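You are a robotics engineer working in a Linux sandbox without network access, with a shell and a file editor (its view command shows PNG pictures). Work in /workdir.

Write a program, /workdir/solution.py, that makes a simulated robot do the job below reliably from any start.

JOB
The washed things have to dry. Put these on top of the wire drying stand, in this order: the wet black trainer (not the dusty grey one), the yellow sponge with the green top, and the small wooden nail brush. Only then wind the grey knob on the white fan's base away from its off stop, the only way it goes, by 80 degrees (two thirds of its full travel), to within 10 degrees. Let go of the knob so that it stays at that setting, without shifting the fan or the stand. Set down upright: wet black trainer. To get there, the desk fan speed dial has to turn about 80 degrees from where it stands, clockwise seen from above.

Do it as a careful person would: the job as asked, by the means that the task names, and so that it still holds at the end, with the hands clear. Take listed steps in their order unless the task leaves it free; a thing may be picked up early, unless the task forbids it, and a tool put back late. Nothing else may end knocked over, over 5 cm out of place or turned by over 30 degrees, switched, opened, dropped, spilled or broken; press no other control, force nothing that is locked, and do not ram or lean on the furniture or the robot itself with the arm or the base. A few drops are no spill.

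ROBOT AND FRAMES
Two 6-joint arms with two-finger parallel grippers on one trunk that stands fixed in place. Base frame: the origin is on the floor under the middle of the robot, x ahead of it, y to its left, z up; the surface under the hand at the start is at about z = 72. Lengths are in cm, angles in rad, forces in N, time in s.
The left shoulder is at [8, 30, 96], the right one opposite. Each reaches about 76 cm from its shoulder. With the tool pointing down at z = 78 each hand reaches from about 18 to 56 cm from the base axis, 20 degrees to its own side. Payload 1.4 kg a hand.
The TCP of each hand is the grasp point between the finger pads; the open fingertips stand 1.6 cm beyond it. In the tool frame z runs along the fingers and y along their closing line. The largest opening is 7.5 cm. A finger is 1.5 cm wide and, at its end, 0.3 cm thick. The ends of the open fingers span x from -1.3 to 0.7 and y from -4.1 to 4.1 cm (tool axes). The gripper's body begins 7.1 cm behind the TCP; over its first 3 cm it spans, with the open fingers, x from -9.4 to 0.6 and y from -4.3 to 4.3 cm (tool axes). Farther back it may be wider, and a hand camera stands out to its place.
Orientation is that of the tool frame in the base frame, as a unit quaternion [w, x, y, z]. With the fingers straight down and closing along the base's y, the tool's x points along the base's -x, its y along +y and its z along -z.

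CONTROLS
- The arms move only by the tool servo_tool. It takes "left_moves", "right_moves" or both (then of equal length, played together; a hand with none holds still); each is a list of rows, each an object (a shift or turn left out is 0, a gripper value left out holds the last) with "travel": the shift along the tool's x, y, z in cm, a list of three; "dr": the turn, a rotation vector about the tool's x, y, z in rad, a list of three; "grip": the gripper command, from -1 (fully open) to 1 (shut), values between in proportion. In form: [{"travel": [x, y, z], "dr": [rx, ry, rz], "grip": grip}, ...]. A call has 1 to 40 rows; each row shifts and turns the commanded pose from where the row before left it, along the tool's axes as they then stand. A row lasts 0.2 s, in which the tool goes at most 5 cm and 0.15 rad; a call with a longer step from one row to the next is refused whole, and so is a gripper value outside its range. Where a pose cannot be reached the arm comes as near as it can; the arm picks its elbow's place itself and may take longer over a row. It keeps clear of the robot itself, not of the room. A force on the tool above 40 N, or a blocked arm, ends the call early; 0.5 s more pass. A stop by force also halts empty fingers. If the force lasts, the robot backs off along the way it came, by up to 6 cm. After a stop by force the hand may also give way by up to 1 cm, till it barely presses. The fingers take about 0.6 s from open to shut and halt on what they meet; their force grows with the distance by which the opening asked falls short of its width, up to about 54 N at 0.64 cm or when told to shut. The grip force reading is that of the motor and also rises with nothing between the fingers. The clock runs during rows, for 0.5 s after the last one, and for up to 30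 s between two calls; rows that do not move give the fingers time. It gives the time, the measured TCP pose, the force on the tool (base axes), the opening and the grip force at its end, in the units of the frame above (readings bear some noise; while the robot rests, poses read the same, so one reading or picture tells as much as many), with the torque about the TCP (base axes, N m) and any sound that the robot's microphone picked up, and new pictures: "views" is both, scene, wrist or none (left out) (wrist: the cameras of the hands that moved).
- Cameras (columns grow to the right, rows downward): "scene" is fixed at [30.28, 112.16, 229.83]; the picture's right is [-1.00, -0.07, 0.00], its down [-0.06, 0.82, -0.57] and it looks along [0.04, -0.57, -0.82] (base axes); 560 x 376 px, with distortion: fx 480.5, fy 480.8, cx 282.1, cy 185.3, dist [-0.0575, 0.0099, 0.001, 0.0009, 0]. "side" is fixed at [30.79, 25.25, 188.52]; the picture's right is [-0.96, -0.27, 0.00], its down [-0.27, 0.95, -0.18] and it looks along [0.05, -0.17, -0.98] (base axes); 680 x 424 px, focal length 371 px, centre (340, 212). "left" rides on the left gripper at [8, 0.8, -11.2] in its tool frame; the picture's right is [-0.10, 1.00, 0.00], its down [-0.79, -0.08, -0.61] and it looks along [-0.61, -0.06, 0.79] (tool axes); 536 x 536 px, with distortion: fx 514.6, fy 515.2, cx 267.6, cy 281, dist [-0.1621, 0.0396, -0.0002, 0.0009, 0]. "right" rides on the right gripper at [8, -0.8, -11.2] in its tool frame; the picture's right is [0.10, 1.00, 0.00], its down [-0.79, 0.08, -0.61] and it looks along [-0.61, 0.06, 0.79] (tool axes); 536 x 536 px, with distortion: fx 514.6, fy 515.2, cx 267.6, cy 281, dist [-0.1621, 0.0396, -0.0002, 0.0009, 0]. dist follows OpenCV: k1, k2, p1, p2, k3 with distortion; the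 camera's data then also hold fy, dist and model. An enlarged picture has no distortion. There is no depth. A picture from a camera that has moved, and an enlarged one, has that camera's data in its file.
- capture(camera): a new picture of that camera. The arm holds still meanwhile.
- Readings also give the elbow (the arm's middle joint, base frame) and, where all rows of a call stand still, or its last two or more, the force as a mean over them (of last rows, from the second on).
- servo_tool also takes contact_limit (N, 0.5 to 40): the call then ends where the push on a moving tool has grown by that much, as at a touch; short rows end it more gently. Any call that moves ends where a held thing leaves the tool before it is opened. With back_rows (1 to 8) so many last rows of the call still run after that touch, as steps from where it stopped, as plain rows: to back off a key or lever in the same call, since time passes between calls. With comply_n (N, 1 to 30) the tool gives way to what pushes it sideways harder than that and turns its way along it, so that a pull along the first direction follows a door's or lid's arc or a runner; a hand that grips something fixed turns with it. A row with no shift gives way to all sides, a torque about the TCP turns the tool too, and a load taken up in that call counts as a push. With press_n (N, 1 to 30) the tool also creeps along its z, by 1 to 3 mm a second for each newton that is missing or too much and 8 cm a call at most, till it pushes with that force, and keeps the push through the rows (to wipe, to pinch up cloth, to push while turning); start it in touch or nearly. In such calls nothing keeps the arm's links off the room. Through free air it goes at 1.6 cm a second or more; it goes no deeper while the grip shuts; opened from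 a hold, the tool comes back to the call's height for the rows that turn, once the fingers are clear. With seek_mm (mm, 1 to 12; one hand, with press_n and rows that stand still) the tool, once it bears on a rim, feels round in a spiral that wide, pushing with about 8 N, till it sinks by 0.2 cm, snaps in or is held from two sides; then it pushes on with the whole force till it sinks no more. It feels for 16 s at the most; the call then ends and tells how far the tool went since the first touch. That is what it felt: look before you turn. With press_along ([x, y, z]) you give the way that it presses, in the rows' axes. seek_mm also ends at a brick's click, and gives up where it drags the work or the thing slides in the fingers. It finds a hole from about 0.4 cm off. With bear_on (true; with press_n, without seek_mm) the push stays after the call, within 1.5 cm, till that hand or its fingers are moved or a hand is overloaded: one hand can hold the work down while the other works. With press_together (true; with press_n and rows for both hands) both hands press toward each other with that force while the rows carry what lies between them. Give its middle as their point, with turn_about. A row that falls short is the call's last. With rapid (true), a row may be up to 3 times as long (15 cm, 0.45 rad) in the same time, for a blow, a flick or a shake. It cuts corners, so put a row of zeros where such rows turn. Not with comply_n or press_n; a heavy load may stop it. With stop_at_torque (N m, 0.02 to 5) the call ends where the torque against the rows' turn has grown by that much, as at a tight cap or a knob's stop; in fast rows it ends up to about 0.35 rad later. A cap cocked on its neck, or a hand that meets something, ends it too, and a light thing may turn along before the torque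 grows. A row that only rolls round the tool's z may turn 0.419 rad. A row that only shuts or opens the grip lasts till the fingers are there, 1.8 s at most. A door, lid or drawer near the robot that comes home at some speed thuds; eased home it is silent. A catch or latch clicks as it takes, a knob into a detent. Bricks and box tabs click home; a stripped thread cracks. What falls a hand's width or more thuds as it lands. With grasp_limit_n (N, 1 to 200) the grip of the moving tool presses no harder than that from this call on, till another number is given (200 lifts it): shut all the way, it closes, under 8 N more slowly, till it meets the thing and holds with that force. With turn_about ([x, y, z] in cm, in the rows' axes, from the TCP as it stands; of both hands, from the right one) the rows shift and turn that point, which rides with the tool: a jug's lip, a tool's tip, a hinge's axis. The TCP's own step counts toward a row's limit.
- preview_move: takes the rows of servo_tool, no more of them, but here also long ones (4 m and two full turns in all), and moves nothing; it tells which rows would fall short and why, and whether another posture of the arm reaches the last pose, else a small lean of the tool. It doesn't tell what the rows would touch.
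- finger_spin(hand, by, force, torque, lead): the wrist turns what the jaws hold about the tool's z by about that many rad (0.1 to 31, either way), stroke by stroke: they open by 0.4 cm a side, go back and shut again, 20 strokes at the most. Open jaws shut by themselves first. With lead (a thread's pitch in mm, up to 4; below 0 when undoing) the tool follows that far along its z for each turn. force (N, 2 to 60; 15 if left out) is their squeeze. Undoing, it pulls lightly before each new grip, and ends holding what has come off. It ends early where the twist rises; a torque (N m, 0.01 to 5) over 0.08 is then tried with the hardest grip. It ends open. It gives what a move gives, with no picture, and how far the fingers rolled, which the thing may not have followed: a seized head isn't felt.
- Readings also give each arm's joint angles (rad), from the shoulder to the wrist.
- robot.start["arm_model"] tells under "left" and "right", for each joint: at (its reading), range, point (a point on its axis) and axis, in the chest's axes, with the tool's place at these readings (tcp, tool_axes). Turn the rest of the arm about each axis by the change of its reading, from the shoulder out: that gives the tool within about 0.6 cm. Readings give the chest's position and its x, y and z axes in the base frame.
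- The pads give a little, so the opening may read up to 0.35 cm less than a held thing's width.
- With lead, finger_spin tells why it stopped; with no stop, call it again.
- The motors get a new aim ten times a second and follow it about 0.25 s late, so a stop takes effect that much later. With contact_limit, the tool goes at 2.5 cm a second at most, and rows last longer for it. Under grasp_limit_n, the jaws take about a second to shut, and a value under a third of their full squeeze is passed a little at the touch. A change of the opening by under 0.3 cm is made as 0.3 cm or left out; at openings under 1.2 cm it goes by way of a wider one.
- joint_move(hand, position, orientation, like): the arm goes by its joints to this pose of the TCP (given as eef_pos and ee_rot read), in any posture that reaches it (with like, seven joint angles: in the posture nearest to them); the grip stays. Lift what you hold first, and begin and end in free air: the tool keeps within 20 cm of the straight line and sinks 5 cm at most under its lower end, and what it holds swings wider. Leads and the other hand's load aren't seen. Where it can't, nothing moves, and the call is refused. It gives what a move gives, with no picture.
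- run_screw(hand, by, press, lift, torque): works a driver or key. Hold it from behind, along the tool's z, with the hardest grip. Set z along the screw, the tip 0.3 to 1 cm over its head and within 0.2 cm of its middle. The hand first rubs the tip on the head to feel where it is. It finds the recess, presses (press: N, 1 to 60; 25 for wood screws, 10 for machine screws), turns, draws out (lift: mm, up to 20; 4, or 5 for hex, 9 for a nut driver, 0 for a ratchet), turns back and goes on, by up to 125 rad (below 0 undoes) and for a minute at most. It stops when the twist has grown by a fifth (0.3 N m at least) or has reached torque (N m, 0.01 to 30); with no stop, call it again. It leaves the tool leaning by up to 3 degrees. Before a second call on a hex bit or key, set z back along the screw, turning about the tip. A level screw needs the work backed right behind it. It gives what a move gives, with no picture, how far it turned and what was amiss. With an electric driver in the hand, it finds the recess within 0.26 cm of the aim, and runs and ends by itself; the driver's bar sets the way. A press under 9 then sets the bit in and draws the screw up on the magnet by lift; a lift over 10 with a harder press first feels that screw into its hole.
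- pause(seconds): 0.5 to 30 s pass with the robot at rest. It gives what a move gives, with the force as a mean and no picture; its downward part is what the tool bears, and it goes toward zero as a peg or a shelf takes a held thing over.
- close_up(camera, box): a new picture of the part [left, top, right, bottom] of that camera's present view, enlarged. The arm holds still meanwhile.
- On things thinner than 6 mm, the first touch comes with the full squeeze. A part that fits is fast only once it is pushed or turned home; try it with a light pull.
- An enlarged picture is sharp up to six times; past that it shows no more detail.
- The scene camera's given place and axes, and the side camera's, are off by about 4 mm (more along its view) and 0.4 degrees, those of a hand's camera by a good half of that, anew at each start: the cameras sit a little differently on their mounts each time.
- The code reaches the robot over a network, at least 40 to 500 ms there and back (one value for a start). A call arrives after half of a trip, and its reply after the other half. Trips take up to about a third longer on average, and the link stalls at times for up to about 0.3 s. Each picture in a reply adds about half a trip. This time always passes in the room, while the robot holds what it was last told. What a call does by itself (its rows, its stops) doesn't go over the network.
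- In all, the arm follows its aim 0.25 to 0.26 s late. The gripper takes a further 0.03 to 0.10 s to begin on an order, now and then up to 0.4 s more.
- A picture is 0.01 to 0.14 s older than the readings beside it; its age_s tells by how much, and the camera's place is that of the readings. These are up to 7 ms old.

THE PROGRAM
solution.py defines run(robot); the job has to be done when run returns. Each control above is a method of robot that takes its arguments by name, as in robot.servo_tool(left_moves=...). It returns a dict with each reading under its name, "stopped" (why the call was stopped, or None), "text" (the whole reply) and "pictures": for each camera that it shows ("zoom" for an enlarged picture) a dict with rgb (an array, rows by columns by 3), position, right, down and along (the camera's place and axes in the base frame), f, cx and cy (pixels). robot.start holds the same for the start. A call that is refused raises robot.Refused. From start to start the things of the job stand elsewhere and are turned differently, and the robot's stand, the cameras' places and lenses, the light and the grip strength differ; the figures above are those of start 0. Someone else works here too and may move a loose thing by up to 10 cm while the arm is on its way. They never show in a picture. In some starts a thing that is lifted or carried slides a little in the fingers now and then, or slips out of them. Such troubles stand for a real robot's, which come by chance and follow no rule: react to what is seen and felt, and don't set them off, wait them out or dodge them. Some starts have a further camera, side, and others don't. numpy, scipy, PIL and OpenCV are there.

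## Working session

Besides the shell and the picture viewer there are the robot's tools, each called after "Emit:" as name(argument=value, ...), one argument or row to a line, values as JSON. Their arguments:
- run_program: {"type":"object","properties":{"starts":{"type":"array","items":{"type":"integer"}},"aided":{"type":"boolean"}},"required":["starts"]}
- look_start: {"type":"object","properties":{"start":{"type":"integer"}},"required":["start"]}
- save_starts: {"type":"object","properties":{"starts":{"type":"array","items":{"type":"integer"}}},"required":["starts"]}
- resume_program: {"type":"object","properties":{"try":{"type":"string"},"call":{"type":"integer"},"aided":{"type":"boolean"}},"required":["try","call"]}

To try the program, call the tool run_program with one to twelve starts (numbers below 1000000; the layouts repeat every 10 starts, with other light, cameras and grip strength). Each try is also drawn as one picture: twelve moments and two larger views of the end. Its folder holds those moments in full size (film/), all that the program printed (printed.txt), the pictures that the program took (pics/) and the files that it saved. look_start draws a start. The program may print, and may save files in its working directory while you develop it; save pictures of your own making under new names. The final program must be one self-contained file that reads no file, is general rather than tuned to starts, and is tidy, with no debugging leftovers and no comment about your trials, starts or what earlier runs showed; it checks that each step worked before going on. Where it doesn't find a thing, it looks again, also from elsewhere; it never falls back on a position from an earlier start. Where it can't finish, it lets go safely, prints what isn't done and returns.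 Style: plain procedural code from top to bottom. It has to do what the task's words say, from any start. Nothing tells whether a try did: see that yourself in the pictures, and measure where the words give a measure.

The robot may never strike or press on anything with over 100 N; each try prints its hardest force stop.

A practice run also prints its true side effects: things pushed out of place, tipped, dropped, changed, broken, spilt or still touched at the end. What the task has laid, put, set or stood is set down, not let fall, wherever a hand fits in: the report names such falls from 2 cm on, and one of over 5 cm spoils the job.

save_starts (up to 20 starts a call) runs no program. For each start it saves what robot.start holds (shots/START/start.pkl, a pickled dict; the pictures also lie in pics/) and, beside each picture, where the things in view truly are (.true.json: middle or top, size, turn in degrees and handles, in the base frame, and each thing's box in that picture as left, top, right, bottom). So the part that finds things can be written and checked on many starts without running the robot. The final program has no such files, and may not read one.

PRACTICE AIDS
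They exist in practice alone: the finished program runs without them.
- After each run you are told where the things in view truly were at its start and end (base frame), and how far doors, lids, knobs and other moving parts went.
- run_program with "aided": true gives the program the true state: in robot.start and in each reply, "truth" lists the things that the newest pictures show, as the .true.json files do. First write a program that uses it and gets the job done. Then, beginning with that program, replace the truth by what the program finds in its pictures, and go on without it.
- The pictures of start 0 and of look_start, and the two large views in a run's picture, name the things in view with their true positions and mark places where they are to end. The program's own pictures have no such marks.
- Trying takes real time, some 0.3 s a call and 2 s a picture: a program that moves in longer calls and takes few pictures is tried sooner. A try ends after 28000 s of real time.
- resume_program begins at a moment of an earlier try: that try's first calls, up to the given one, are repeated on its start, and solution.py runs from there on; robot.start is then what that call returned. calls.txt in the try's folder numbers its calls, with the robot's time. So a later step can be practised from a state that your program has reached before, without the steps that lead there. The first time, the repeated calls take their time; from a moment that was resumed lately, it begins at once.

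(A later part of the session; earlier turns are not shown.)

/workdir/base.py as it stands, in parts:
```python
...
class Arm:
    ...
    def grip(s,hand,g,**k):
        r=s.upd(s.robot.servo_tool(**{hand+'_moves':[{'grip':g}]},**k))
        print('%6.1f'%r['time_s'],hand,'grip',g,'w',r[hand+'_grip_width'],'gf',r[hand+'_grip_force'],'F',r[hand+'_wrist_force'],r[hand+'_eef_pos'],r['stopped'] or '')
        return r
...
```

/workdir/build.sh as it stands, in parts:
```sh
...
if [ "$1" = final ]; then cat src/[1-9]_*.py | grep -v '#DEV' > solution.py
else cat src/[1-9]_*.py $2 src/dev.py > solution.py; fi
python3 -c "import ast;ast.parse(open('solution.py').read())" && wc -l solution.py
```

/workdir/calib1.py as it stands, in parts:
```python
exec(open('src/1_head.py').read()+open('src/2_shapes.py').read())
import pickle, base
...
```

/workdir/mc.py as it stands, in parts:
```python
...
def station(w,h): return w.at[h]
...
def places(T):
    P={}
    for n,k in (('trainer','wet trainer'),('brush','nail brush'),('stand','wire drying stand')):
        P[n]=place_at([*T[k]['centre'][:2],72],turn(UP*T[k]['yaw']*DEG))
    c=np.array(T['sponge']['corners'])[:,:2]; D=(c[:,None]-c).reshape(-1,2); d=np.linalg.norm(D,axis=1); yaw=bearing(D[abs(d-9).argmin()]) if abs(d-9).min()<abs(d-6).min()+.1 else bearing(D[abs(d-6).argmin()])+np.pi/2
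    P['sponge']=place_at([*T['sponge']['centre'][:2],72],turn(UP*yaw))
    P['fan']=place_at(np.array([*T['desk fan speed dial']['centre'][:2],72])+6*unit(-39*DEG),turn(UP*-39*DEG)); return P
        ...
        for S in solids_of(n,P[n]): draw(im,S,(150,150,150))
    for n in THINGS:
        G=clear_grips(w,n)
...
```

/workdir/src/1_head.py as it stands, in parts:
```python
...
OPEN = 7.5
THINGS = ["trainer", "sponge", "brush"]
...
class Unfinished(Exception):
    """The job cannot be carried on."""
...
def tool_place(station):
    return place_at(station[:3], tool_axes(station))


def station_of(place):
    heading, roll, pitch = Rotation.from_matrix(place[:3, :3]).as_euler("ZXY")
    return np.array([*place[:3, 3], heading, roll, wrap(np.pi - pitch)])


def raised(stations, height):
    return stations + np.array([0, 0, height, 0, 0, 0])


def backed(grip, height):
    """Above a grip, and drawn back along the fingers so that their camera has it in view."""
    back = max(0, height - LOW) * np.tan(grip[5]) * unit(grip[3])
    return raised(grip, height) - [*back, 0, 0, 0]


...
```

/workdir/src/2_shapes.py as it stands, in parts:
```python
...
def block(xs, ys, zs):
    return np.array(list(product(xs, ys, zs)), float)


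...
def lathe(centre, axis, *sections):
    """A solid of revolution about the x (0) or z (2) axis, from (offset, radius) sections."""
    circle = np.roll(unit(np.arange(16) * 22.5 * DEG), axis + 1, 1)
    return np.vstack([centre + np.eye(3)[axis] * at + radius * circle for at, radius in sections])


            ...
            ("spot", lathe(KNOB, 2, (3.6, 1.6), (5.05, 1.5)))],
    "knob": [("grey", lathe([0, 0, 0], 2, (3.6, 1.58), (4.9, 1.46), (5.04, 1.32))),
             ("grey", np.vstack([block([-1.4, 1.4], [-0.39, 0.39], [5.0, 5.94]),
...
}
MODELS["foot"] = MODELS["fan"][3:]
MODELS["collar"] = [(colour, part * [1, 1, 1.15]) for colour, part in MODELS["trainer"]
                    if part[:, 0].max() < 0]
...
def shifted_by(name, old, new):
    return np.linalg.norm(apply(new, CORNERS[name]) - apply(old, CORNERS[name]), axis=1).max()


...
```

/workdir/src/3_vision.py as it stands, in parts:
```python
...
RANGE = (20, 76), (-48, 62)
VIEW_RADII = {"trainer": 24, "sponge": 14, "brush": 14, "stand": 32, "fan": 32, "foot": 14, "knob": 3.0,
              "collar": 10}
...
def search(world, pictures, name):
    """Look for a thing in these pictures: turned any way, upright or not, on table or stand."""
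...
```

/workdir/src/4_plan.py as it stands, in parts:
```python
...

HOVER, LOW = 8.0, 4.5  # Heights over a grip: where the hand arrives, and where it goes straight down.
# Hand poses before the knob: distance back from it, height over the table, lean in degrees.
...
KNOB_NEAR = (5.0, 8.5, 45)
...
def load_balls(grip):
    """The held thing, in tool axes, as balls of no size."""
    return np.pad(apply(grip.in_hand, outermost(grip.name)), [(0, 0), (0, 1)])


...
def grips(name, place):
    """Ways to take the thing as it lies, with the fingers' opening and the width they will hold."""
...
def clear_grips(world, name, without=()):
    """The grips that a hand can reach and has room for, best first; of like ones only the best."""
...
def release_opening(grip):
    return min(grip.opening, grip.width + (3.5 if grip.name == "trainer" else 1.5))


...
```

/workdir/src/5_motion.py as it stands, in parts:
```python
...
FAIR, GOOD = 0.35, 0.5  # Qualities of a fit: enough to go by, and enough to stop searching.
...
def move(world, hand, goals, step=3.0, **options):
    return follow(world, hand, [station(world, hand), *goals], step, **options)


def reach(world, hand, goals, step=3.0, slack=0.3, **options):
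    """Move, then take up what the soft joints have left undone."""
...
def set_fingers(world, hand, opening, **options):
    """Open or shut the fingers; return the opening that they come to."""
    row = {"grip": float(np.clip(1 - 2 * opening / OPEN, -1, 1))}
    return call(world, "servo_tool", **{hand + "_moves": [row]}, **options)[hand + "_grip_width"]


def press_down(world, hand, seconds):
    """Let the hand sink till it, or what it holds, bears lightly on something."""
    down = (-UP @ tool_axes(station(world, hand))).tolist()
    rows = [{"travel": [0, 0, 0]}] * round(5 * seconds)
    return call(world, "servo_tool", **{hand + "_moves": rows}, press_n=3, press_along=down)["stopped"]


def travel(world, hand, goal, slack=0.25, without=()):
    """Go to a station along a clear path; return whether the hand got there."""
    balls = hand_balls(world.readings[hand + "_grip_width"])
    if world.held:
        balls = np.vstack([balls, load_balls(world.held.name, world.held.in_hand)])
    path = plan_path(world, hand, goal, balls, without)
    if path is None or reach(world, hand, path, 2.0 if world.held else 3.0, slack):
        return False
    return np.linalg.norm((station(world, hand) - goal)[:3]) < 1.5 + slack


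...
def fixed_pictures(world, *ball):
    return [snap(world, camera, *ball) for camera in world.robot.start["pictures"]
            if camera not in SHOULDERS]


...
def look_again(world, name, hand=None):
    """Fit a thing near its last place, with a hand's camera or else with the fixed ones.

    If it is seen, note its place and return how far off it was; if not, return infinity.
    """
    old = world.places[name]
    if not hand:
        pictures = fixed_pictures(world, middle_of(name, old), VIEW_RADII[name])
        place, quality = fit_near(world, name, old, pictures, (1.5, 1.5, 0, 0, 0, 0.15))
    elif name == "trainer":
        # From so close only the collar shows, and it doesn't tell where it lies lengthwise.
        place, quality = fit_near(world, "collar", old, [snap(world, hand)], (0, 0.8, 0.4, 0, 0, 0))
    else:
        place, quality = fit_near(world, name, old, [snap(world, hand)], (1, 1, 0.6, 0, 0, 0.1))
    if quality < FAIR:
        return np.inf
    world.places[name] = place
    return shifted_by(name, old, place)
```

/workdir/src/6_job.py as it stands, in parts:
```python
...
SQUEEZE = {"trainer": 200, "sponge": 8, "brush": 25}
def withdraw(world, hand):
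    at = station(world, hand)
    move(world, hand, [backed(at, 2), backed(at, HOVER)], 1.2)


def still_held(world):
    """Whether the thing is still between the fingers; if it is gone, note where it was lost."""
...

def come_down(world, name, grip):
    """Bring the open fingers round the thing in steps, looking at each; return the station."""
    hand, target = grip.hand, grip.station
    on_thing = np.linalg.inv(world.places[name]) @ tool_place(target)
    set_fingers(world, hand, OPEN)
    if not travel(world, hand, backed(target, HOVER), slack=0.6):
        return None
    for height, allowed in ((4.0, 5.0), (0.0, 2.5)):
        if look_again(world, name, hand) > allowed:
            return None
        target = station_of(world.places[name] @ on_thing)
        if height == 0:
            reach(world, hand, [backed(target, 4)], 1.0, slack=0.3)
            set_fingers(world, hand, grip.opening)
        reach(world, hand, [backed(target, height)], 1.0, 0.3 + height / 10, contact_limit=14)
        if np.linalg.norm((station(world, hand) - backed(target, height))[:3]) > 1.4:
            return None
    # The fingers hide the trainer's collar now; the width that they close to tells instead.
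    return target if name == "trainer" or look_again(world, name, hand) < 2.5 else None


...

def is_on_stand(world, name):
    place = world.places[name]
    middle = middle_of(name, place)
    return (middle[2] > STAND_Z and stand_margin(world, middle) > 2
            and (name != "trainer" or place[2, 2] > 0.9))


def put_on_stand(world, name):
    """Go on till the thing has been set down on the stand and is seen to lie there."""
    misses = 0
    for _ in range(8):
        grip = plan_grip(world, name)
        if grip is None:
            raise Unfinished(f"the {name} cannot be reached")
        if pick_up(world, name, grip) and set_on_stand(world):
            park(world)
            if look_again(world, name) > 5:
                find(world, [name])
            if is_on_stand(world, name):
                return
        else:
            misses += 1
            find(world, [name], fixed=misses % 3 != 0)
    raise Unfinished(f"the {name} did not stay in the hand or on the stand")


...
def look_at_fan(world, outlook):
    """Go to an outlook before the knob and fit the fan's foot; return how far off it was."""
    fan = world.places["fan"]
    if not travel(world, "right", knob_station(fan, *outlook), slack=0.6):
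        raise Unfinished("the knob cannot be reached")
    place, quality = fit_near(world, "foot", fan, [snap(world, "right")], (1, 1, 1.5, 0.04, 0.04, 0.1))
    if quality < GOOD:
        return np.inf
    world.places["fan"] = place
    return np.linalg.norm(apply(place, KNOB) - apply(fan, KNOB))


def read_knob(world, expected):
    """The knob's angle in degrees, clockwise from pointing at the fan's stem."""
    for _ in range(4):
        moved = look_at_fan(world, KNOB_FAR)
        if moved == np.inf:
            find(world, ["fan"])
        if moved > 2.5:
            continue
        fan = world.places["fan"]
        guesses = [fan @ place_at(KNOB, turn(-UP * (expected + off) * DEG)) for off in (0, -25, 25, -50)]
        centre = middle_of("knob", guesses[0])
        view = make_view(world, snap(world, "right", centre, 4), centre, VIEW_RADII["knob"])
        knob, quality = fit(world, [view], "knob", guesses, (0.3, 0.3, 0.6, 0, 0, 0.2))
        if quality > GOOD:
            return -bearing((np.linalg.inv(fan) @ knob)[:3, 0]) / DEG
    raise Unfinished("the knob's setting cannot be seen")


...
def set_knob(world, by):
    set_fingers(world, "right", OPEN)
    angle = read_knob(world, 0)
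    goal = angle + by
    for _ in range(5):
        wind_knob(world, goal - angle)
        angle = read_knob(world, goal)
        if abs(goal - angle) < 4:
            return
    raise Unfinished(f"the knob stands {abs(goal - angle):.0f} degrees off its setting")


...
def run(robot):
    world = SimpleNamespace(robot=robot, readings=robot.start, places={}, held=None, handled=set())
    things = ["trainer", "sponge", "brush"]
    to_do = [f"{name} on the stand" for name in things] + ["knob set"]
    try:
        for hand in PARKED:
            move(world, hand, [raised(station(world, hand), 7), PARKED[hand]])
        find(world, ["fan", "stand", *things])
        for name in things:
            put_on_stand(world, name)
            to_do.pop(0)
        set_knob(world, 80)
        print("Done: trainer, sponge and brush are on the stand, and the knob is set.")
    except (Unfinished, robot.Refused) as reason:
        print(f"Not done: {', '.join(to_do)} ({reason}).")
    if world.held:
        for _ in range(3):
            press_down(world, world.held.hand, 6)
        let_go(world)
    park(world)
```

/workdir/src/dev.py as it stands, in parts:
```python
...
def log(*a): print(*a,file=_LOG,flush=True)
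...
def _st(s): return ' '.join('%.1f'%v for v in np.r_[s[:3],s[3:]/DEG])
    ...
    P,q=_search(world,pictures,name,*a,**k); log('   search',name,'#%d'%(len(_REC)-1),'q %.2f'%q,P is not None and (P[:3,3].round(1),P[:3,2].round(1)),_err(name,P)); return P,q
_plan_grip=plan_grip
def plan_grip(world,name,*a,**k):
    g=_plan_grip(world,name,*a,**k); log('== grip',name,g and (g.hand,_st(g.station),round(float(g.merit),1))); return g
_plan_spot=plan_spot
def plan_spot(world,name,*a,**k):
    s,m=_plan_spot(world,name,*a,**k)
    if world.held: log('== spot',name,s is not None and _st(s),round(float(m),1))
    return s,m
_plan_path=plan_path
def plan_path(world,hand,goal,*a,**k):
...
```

View /workdir/v/a.png

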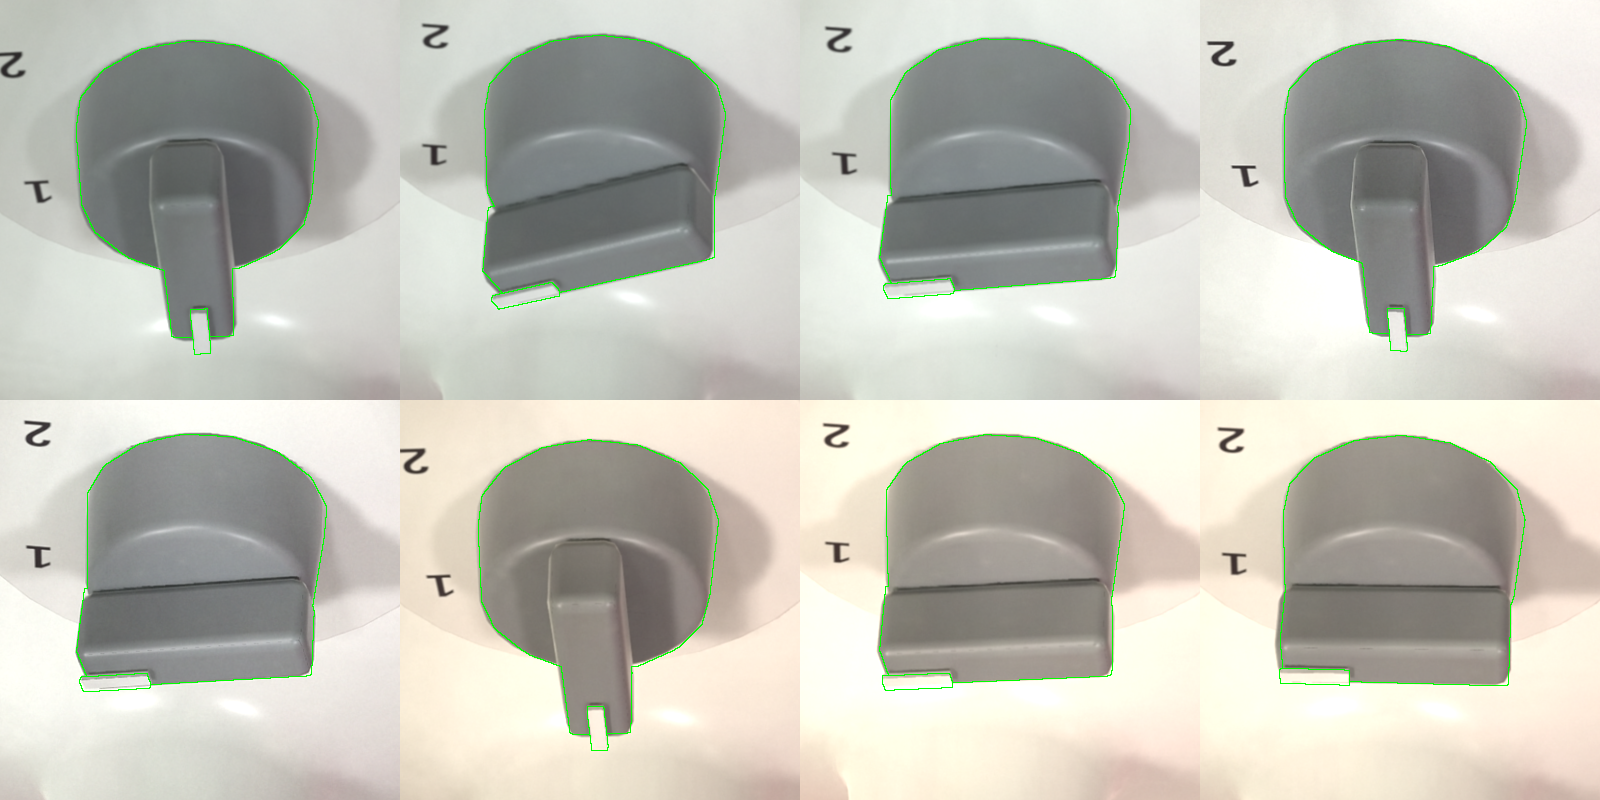

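```bash
cd /workdir && python3 - <<'E'
s=open('src/2_shapes.py').read()
a=s.index('    "knob": ['); b=s.index('}\nMODELS["foot"]')
s=s[:a]+'''    "knob": [("grey", lathe([0, 0, 0], 2, (3.6, 1.58), (4.88, 1.45), (5.03, 1.31))),
             ("grey", np.vstack([block([-1.4, 1.4], [-0.39, 0.39], [5.0, 5.97]),
                                 block([-1.34, 1.34], [-0.33, 0.33], [6.03])])),
             ("pointer", block([0.57, 1.41], [-0.1, 0.1], [6.17, 6.24]))],
'''+s[b:]
open('src/2_shapes.py','w').write(s)
s=open('src/1_head.py').read()
s=s.replace("back = max(0, height - LOW)","back = 1.6 * max(0, height - LOW)")
open('src/1_head.py','w').write(s)
s=open('src/3_vision.py').read()
s=s.replace('"knob": 3.0,','"knob": 2.8,')
open('src/3_vision.py','w').write(s)
s=open('src/4_plan.py').read()
s=s.replace("HOVER, LOW = 8.0, 4.5","HOVER, LOW = 8.5, 5.2")
open('src/4_plan.py','w').write(s)
s=open('src/5_motion.py').read()
s=s.replace("load_balls(world.held.name, world.held.in_hand)","load_balls(world.held)")
s=s.replace('''(0, 0.8, 0.4, 0, 0, 0))
''','''(0, 0.8, 0.6, 0, 0, 0))
        quality += 0.1
''')
open('src/5_motion.py','w').write(s)

s=open('src/6_job.py').read()
a=s.index('def come_down('); b=s.index('def is_on_stand(')
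s=s[:a]+'''def come_down(world, grip):
    """Bring the open fingers round the thing, looking on the way; return the station reached."""
    name, hand, target = grip.name, grip.hand, grip.station
    on_thing = np.linalg.inv(world.places[name]) @ tool_place(target)
    set_fingers(world, hand, OPEN)
    if not travel(world, hand, backed(target, HOVER), slack=0.8):
        return None
    for height in (HOVER, LOW):
        if height == LOW:
            world.handled.add(name)
            move(world, hand, [raised(target, LOW + 0.8)], 1.0)
            move(world, hand, [raised(target, LOW)], 1.0)
        if look_again(world, name, hand) > (2.3 if name == "trainer" else 3.5):
            return None
        target = station_of(world.places[name] @ on_thing)
        target[2] = np.clip(target[2], grip.station[2] - 0.6, grip.station[2] + 0.9)
    set_fingers(world, hand, grip.opening)
    # Each short step down takes up the sideways lag that the joints' friction left in the last.
    for height in (4.4, 3.7, 3.1, 1.6, 0.3, 0):
        move(world, hand, [raised(target, height)], 0.8, contact_limit=14)
        if np.linalg.norm((station(world, hand) - raised(target, height))[:3]) > 1.5:
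            return None
    # The fingers hide the trainer's collar now; the width that they close to tells instead.
    return target if name == "trainer" or look_again(world, name, hand) < 2.5 else None


def pick_up(world, grip):
    """Take the thing and lift it a little; return whether it is held."""
    name, hand = grip.name, grip.hand
    target = come_down(world, grip)
    if target is not None:
        width = set_fingers(world, hand, 0, grasp_limit_n=min(20, SQUEEZE[name]))
        if SQUEEZE[name] > 20:
            width = set_fingers(world, hand, 0, grasp_limit_n=SQUEEZE[name])
        if 0.55 * grip.width < width < grip.width + 0.9:
            grip.width, world.held = width, grip
            del world.places[name]
            reach(world, hand, [raised(target, 4)], 1.0, slack=1.0)
            if still_held(world):
                return True
        set_fingers(world, hand, grip.opening)
    withdraw(world, hand)
    return False


def let_go(world):
    held = world.held
    world.places[held.name] = tool_place(station(world, held.hand)) @ held.in_hand
    set_fingers(world, held.hand, release_opening(held))
    world.held = None
    withdraw(world, held.hand)


def stand_has_moved(world):
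    before = world.places["stand"]
    if look_again(world, "stand") == np.inf:
        place, quality = search(world, fixed_pictures(world), "stand")
        if quality > GOOD:
            world.places["stand"] = place
    return shifted_by("stand", before, world.places["stand"]) > 2


def set_on_stand(world, spot):
    """Carry the held thing over its spot and set it down by feel; return whether that was done."""
    held = world.held
    for _ in range(4):
        arrived = travel(world, held.hand, raised(spot.station, 4.5), slack=0.8)
        if not still_held(world):
            return False
        if not stand_has_moved(world) and arrived:
            press_down(world, held.hand, 4.4)
            if not still_held(world):
                return False
            if -2.5 < station(world, held.hand)[2] - spot.station[2] < 3.8:
                let_go(world)
                world.places[held.name] = spot.place
                return True
            move(world, held.hand, [raised(spot.station, 6)], 1.0)
        spot = plan_spot(world, [held])
        if not spot:
            break
    raise Unfinished(f"no clear spot on the stand was reached with the {held.name}")


'''+s[b:]
s=s.replace('''        grip = plan_grip(world, name)
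        if grip is None:
''','''        grips = clear_grips(world, name)
        spot = grips and plan_spot(world, grips)
        if not spot:
''').replace("if pick_up(world, name, grip) and set_on_stand(world):","if pick_up(world, spot.grip) and set_on_stand(world, spot):")
s=s.replace("move(world, hand, [backed(at, 2), backed(at, HOVER)], 1.2)","move(world, hand, [backed(at, LOW), backed(at, HOVER)], 1.2)")
s=s.replace('''0.04, 0.04, 0.1))
    if quality < GOOD:''','''0.04, 0.04, 0.1))
    if quality < (FAIR if outlook == KNOB_NEAR else GOOD):''')
s=s.replace('centre, VIEW_RADII["knob"])','centre, VIEW_RADII["knob"], 400)')
s=s.replace('''    things = ["trainer", "sponge", "brush"]
''','').replace("in things","in THINGS").replace("*things","*THINGS")
s=s.replace("abs(goal - angle) < 4:","abs(goal - angle) < 3.5:")
open('src/6_job.py','w').write(s)

s=open('src/dev.py').read()
a=s.index('_plan_grip=plan_grip'); b=s.index('_plan_path=plan_path')
s=s[:a]+'''_plan_spot=plan_spot
def plan_spot(world,grips,*a,**k):
    s=_plan_spot(world,grips,*a,**k); log('== plan',grips[0].name,s and (s.grip.hand,_st(s.grip.station),'%.1f'%s.grip.merit,'->',_st(s.station),'%.1f'%s.merit)); return s
'''+s[b:]
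open('src/dev.py','w').write(s)
E
./build.sh dev
```

```text
1226 solution.py
```

Emit:
run_program(
  starts=[11,12,13,15,16,8,9,14],
  aided=true,
)

```text
start 11: the program ran to its end; ended at 221 s after 96 calls; force stops 0; side effects: sponge tipped; sponge on the floor; sponge was dropped, not set down; sponge was let fall 93 cm into its place; picture: runs/013_start11/film.png
truly, at the start (base frame, cm): wet trainer middle [33.0, 32.4, 77.5], turned -66.0 degrees; wire drying stand top [58.2, 3.7, 84.8], turned -93.0 degrees; sponge middle [34.2, -17.0, 73.6]; nail brush middle [38.3, 10.6, 73.7], turned 118.0 degrees; desk fan speed dial middle [61.3, -28.2, 76.7], turned to 0.0 degrees (shut 0.0, open 120.0); desk fan vanes middle [63.5, -30.0, 98.5], turned to -0.6 degrees (shut 0.0, open 180.0); desk fan middle [66.7, -32.6, 91.9], turned -129.0 degrees; wire drying stand middle [58.2, 3.7, 78.4], turned -93.0 degrees
truly, at the end (base frame, cm): wet trainer middle [62.6, 9.6, 90.3], turned -56.0 degrees; wire drying stand top [58.2, 3.7, 84.8], turned -93.0 degrees; sponge middle [25.1, -21.5, 3.3]; nail brush middle [38.3, 10.6, 73.7], turned 118.0 degrees; desk fan speed dial middle [61.3, -28.2, 76.7], turned to 0.0 degrees (shut 0.0, open 120.0); desk fan vanes middle [63.5, -30.0, 98.5], turned to -0.6 degrees (shut 0.0, open 180.0)
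truly, parts that move: desk fan speed dial turns from 0 (shut) to 120 (open) degrees: 0 at the start, 0 to 0 on the way, 0 at the end; desk fan vanes turns from 0 (shut) to 180 (open) degrees: -0.6 at the start, -0.6 to -0.6 on the way, -0.6 at the end
Not done: sponge on the stand, brush on the stand, knob set (the sponge cannot be reached).

start 12: the program ran to its end; ended at 327 s after 170 calls; force stops 0; side effects: sponge tipped; sponge on the floor; sponge was dropped, not set down; picture: runs/013_start12/film.png
truly, at the start (base frame, cm): wet trainer middle [42.0, 41.7, 77.5], turned -95.0 degrees; wire drying stand top [60.4, 4.9, 84.8], turned -96.0 degrees; sponge middle [46.3, -22.0, 73.6]; nail brush middle [35.2, 1.8, 73.7], turned 12.0 degrees; desk fan speed dial middle [66.3, -28.2, 76.7], turned to 0.0 degrees (shut 0.0, open 120.0); desk fan vanes middle [68.5, -30.0, 98.5], turned to -0.6 degrees (shut 0.0, open 180.0); desk fan middle [71.7, -32.6, 91.9], turned -129.0 degrees; wire drying stand middle [60.4, 4.9, 78.4], turned -96.0 degrees
truly, at the end (base frame, cm): wet trainer middle [61.2, 11.3, 90.3], turned -30.0 degrees; wire drying stand top [60.4, 4.9, 84.8], turned -96.0 degrees; nail brush middle [35.2, 1.8, 73.7], turned 12.0 degrees; desk fan speed dial middle [66.3, -28.2, 76.7], turned to 0.0 degrees (shut 0.0, open 120.0)
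truly, parts that move: desk fan speed dial turns from 0 (shut) to 120 (open) degrees: 0 at the start, 0 to 0 on the way, 0 at the end; desk fan vanes turns from 0 (shut) to 180 (open) degrees: -0.6 at the start, -0.6 to -0.6 on the way, -0.6 at the end
Not done: sponge on the stand, brush on the stand, knob set (the sponge was not found).

start 13: the program ran to its end; ended at 341 s after 150 calls; force stops 0; side effects: none; picture: runs/013_start13/film.png
truly, at the start (base frame, cm): wet trainer middle [49.3, 30.1, 77.5], turned 180.0 degrees; wire drying stand top [58.8, 0.8, 84.8], turned -180.0 degrees; sponge middle [33.5, -22.6, 73.6]; nail brush middle [28.6, 0.5, 73.7], turned 42.0 degrees; desk fan speed dial middle [61.3, -28.2, 76.7], turned to 0.0 degrees (shut 0.0, open 120.0); desk fan vanes middle [63.5, -30.0, 98.5], turned to -0.6 degrees (shut 0.0, open 180.0); desk fan middle [66.7, -32.6, 91.9], turned -129.0 degrees; wire drying stand middle [58.8, 0.8, 78.4], turned -180.0 degrees
truly, at the end (base frame, cm): wet trainer middle [56.5, 8.1, 90.3], turned 176.0 degrees; wire drying stand top [58.8, 0.8, 84.8], turned -180.0 degrees; sponge middle [62.9, -3.1, 86.4]; nail brush middle [49.5, -1.9, 86.5], turned 134.0 degrees; desk fan speed dial middle [61.3, -28.1, 76.7], turned to 78.1 degrees (shut 0.0, open 120.0); desk fan vanes middle [63.5, -30.0, 98.5], turned to 92172.7 degrees (shut 0.0, open 180.0)
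truly, parts that move: desk fan speed dial turns from 0 (shut) to 120 (open) degrees: 0 at the start, 0 to 78.1 on the way, 78.1 at the end; desk fan vanes turns from 0 (shut) to 180 (open) degrees: -0.6 at the start, -0.6 to 92172.7 on the way, 92172.7 at the end
Done: trainer, sponge and brush are on the stand, and the knob is set.

start 15: the program ran to its end; ended at 174 s after 88 calls; force stops 0; side effects: sponge tipped; sponge on the floor; sponge was dropped, not set down; picture: runs/013_start15/film.png
truly, at the start (base frame, cm): wet trainer middle [51.5, 33.1, 77.5], turned -178.0 degrees; wire drying stand top [53.1, 4.3, 84.8], turned -80.0 degrees; sponge middle [38.5, -26.2, 73.6]; nail brush middle [29.2, 6.0, 73.7], turned 65.0 degrees; desk fan speed dial middle [61.3, -28.2, 76.7], turned to 0.0 degrees (shut 0.0, open 120.0); desk fan vanes middle [63.5, -30.0, 98.5], turned to -0.6 degrees (shut 0.0, open 180.0); desk fan middle [66.7, -32.6, 91.9], turned -129.0 degrees; wire drying stand middle [53.1, 4.3, 78.4], turned -80.0 degrees
truly, at the end (base frame, cm): wet trainer middle [54.4, 8.8, 90.3], turned 168.0 degrees; wire drying stand top [53.1, 4.3, 84.8], turned -80.0 degrees; nail brush middle [29.2, 6.0, 73.7], turned 65.0 degrees; desk fan speed dial middle [61.3, -28.2, 76.7], turned to 0.0 degrees (shut 0.0, open 120.0); desk fan vanes middle [63.5, -30.0, 98.5], turned to -0.6 degrees (shut 0.0, open 180.0)
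truly, parts that move: desk fan speed dial turns from 0 (shut) to 120 (open) degrees: 0 at the start, 0 to 0 on the way, 0 at the end; desk fan vanes turns from 0 (shut) to 180 (open) degrees: -0.6 at the start, -0.6 to -0.6 on the way, -0.6 at the end
Not done: sponge on the stand, brush on the stand, knob set (the sponge cannot be reached).

start 16: the program ran to its end; ended at 314 s after 147 calls; force stops 0; side effects: none; picture: runs/013_start16/film.png
truly, at the start (base frame, cm): wet trainer middle [53.0, 39.5, 77.5], turned 133.0 degrees; wire drying stand top [49.1, 2.7, 84.8], turned 91.0 degrees; sponge middle [29.5, -24.0, 73.6]; nail brush middle [29.2, 13.4, 73.7], turned -105.0 degrees; desk fan speed dial middle [61.3, -28.2, 76.7], turned to 0.0 degrees (shut 0.0, open 120.0); desk fan vanes middle [63.5, -30.0, 98.5], turned to -0.6 degrees (shut 0.0, open 180.0); desk fan middle [66.7, -32.6, 91.9], turned -129.0 degrees; wire drying stand middle [49.1, 2.7, 78.4], turned 91.0 degrees
truly, at the end (base frame, cm): wet trainer middle [49.4, 9.3, 90.3], turned 159.0 degrees; wire drying stand top [49.1, 2.7, 84.8], turned 91.0 degrees; sponge middle [51.8, -3.8, 86.4]; nail brush middle [41.3, -1.8, 86.5], turned -84.0 degrees; desk fan speed dial middle [61.3, -28.2, 76.7], turned to 79.0 degrees (shut 0.0, open 120.0); desk fan vanes middle [63.5, -30.0, 98.5], turned to 93056.1 degrees (shut 0.0, open 180.0); wire drying stand middle [49.1, 2.7, 78.4], turned 91.0 degrees
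truly, parts that move: desk fan speed dial turns from 0 (shut) to 120 (open) degrees: 0 at the start, 0 to 79 on the way, 79 at the end; desk fan vanes turns from 0 (shut) to 180 (open) degrees: -0.6 at the start, -0.6 to 93056.1 on the way, 93056.1 at the end
Done: trainer, sponge and brush are on the stand, and the knob is set.

start 8: the program ran to its end; ended at 157 s after 89 calls; force stops 0; side effects: sponge on the floor; sponge was dropped, not set down; sponge was let fall 71 cm into its place; picture: runs/013_start8/film.png
truly, at the start (base frame, cm): wet trainer middle [36.9, 36.9, 77.5], turned 47.0 degrees; wire drying stand top [49.9, 3.6, 84.8], turned 176.0 degrees; sponge middle [30.0, -29.0, 73.6]; nail brush middle [24.9, 5.3, 73.7], turned 91.0 degrees; desk fan speed dial middle [56.3, -28.2, 76.7], turned to 0.0 degrees (shut 0.0, open 120.0); wire drying stand middle [49.9, 3.6, 78.4], turned 176.0 degrees; desk fan vanes middle [58.5, -30.0, 98.5], turned to -0.6 degrees (shut 0.0, open 180.0); desk fan middle [61.7, -32.6, 91.9], turned -129.0 degrees
truly, at the end (base frame, cm): wet trainer middle [51.0, 9.6, 90.3], turned -16.0 degrees; wire drying stand top [49.9, 3.6, 84.8], turned 176.0 degrees; sponge middle [6.5, -29.5, 1.6]; nail brush middle [24.9, 5.3, 73.7], turned 91.0 degrees; desk fan speed dial middle [56.3, -28.2, 76.7], turned to 0.0 degrees (shut 0.0, open 120.0); desk fan vanes middle [58.5, -30.0, 98.5], turned to -0.6 degrees (shut 0.0, open 180.0)
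truly, parts that move: desk fan speed dial turns from 0 (shut) to 120 (open) degrees: 0 at the start, 0 to 0 on the way, 0 at the end; desk fan vanes turns from 0 (shut) to 180 (open) degrees: -0.6 at the start, -0.6 to -0.6 on the way, -0.6 at the end
Not done: sponge on the stand, brush on the stand, knob set (the sponge was not found).

start 9: the program ran to its end; ended at 322 s after 149 calls; force stops 0; side effects: none; picture: runs/013_start9/film.png
truly, at the start (base frame, cm): wet trainer middle [46.7, 40.6, 77.5], turned -136.0 degrees; wire drying stand top [51.6, 4.8, 84.8], turned 89.0 degrees; sponge middle [28.9, -14.9, 73.6]; nail brush middle [29.2, 14.9, 73.7], turned 52.0 degrees; desk fan speed dial middle [61.3, -28.2, 76.7], turned to 0.0 degrees (shut 0.0, open 120.0); desk fan vanes middle [63.5, -30.0, 98.5], turned to -0.6 degrees (shut 0.0, open 180.0); desk fan middle [66.7, -32.6, 91.9], turned -129.0 degrees; wire drying stand middle [51.6, 4.8, 78.4], turned 89.0 degrees
truly, at the end (base frame, cm): wet trainer middle [51.7, 12.1, 90.3], turned 151.0 degrees; wire drying stand top [51.6, 4.8, 84.8], turned 89.0 degrees; sponge middle [54.6, -2.8, 86.4]; nail brush middle [45.6, 1.3, 86.5], turned 29.0 degrees; desk fan speed dial middle [61.3, -28.1, 76.7], turned to 82.2 degrees (shut 0.0, open 120.0); desk fan vanes middle [63.5, -30.0, 98.5], turned to 173349.1 degrees (shut 0.0, open 180.0); wire drying stand middle [51.6, 4.8, 78.4], turned 89.0 degrees
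truly, parts that move: desk fan speed dial turns from 0 (shut) to 120 (open) degrees: 0 at the start, 0 to 82.2 on the way, 82.2 at the end; desk fan vanes turns from 0 (shut) to 180 (open) degrees: -0.6 at the start, -0.6 to 173349 on the way, 173349 at the end
Done: trainer, sponge and brush are on the stand, and the knob is set.

start 14: the program ran to its end; ended at 225 s after 123 calls; force stops 0; side effects: none; picture: runs/013_start14/film.png
truly, at the start (base frame, cm): wet trainer middle [32.7, 36.1, 77.5], turned 26.0 degrees; wire drying stand top [53.4, -0.4, 84.8], turned 166.0 degrees; sponge middle [29.0, -14.1, 73.6]; nail brush middle [27.9, 9.2, 73.7], turned -127.0 degrees; desk fan speed dial middle [56.3, -33.2, 76.7], turned to 0.0 degrees (shut 0.0, open 120.0); desk fan vanes middle [58.5, -35.0, 98.5], turned to -0.6 degrees (shut 0.0, open 180.0); desk fan middle [61.7, -37.6, 91.9], turned -129.0 degrees; wire drying stand middle [53.4, -0.4, 78.4], turned 166.0 degrees; desk fan cord middle [76.3, -47.8, 73.2]
truly, at the end (base frame, cm): wet trainer middle [54.2, 5.8, 90.3], turned -9.0 degrees; wire drying stand top [53.4, -0.4, 84.8], turned 166.0 degrees; sponge middle [59.2, -7.5, 86.4]; nail brush middle [44.4, -4.1, 86.5], turned 129.0 degrees; desk fan speed dial middle [56.3, -33.1, 76.7], turned to 77.4 degrees (shut 0.0, open 120.0); desk fan vanes middle [58.5, -34.9, 98.5], turned to 79349.4 degrees (shut 0.0, open 180.0); desk fan middle [61.7, -37.6, 91.9], turned -130.0 degrees
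truly, parts that move: desk fan speed dial turns from 0 (shut) to 120 (open) degrees: 0 at the start, 0 to 77.4 on the way, 77.4 at the end; desk fan vanes turns from 0 (shut) to 180 (open) degrees: -0.6 at the start, -0.6 to 79349.4 on the way, 79349.4 at the end
Done: trainer, sponge and brush are on the stand, and the knob is set.
```

```bash
cd /workdir; cat lg.sh; ls runs | tail -12; wc -l src/*.py
```

```text
#!/bin/bash
# lg.sh run [pattern]: key lines of a log
grep -E "${2:-fit|search|==|STOP|grip|PRESS|truth|NONE|Error|line|cpu}" /workdir/runs/$1*/log.txt | cut -c1-150 | sed 's/  */ /g'
012_start3
012_start5
012_start6
012_start7
013_start11
013_start12
013_start13
013_start14
013_start15
013_start16
013_start8
013_start9
  112 src/1_head.py
  138 src/2_shapes.py
  291 src/3_vision.py
  236 src/4_plan.py
  150 src/5_motion.py
  233 src/6_job.py
   66 src/dev.py
 1226 total
```

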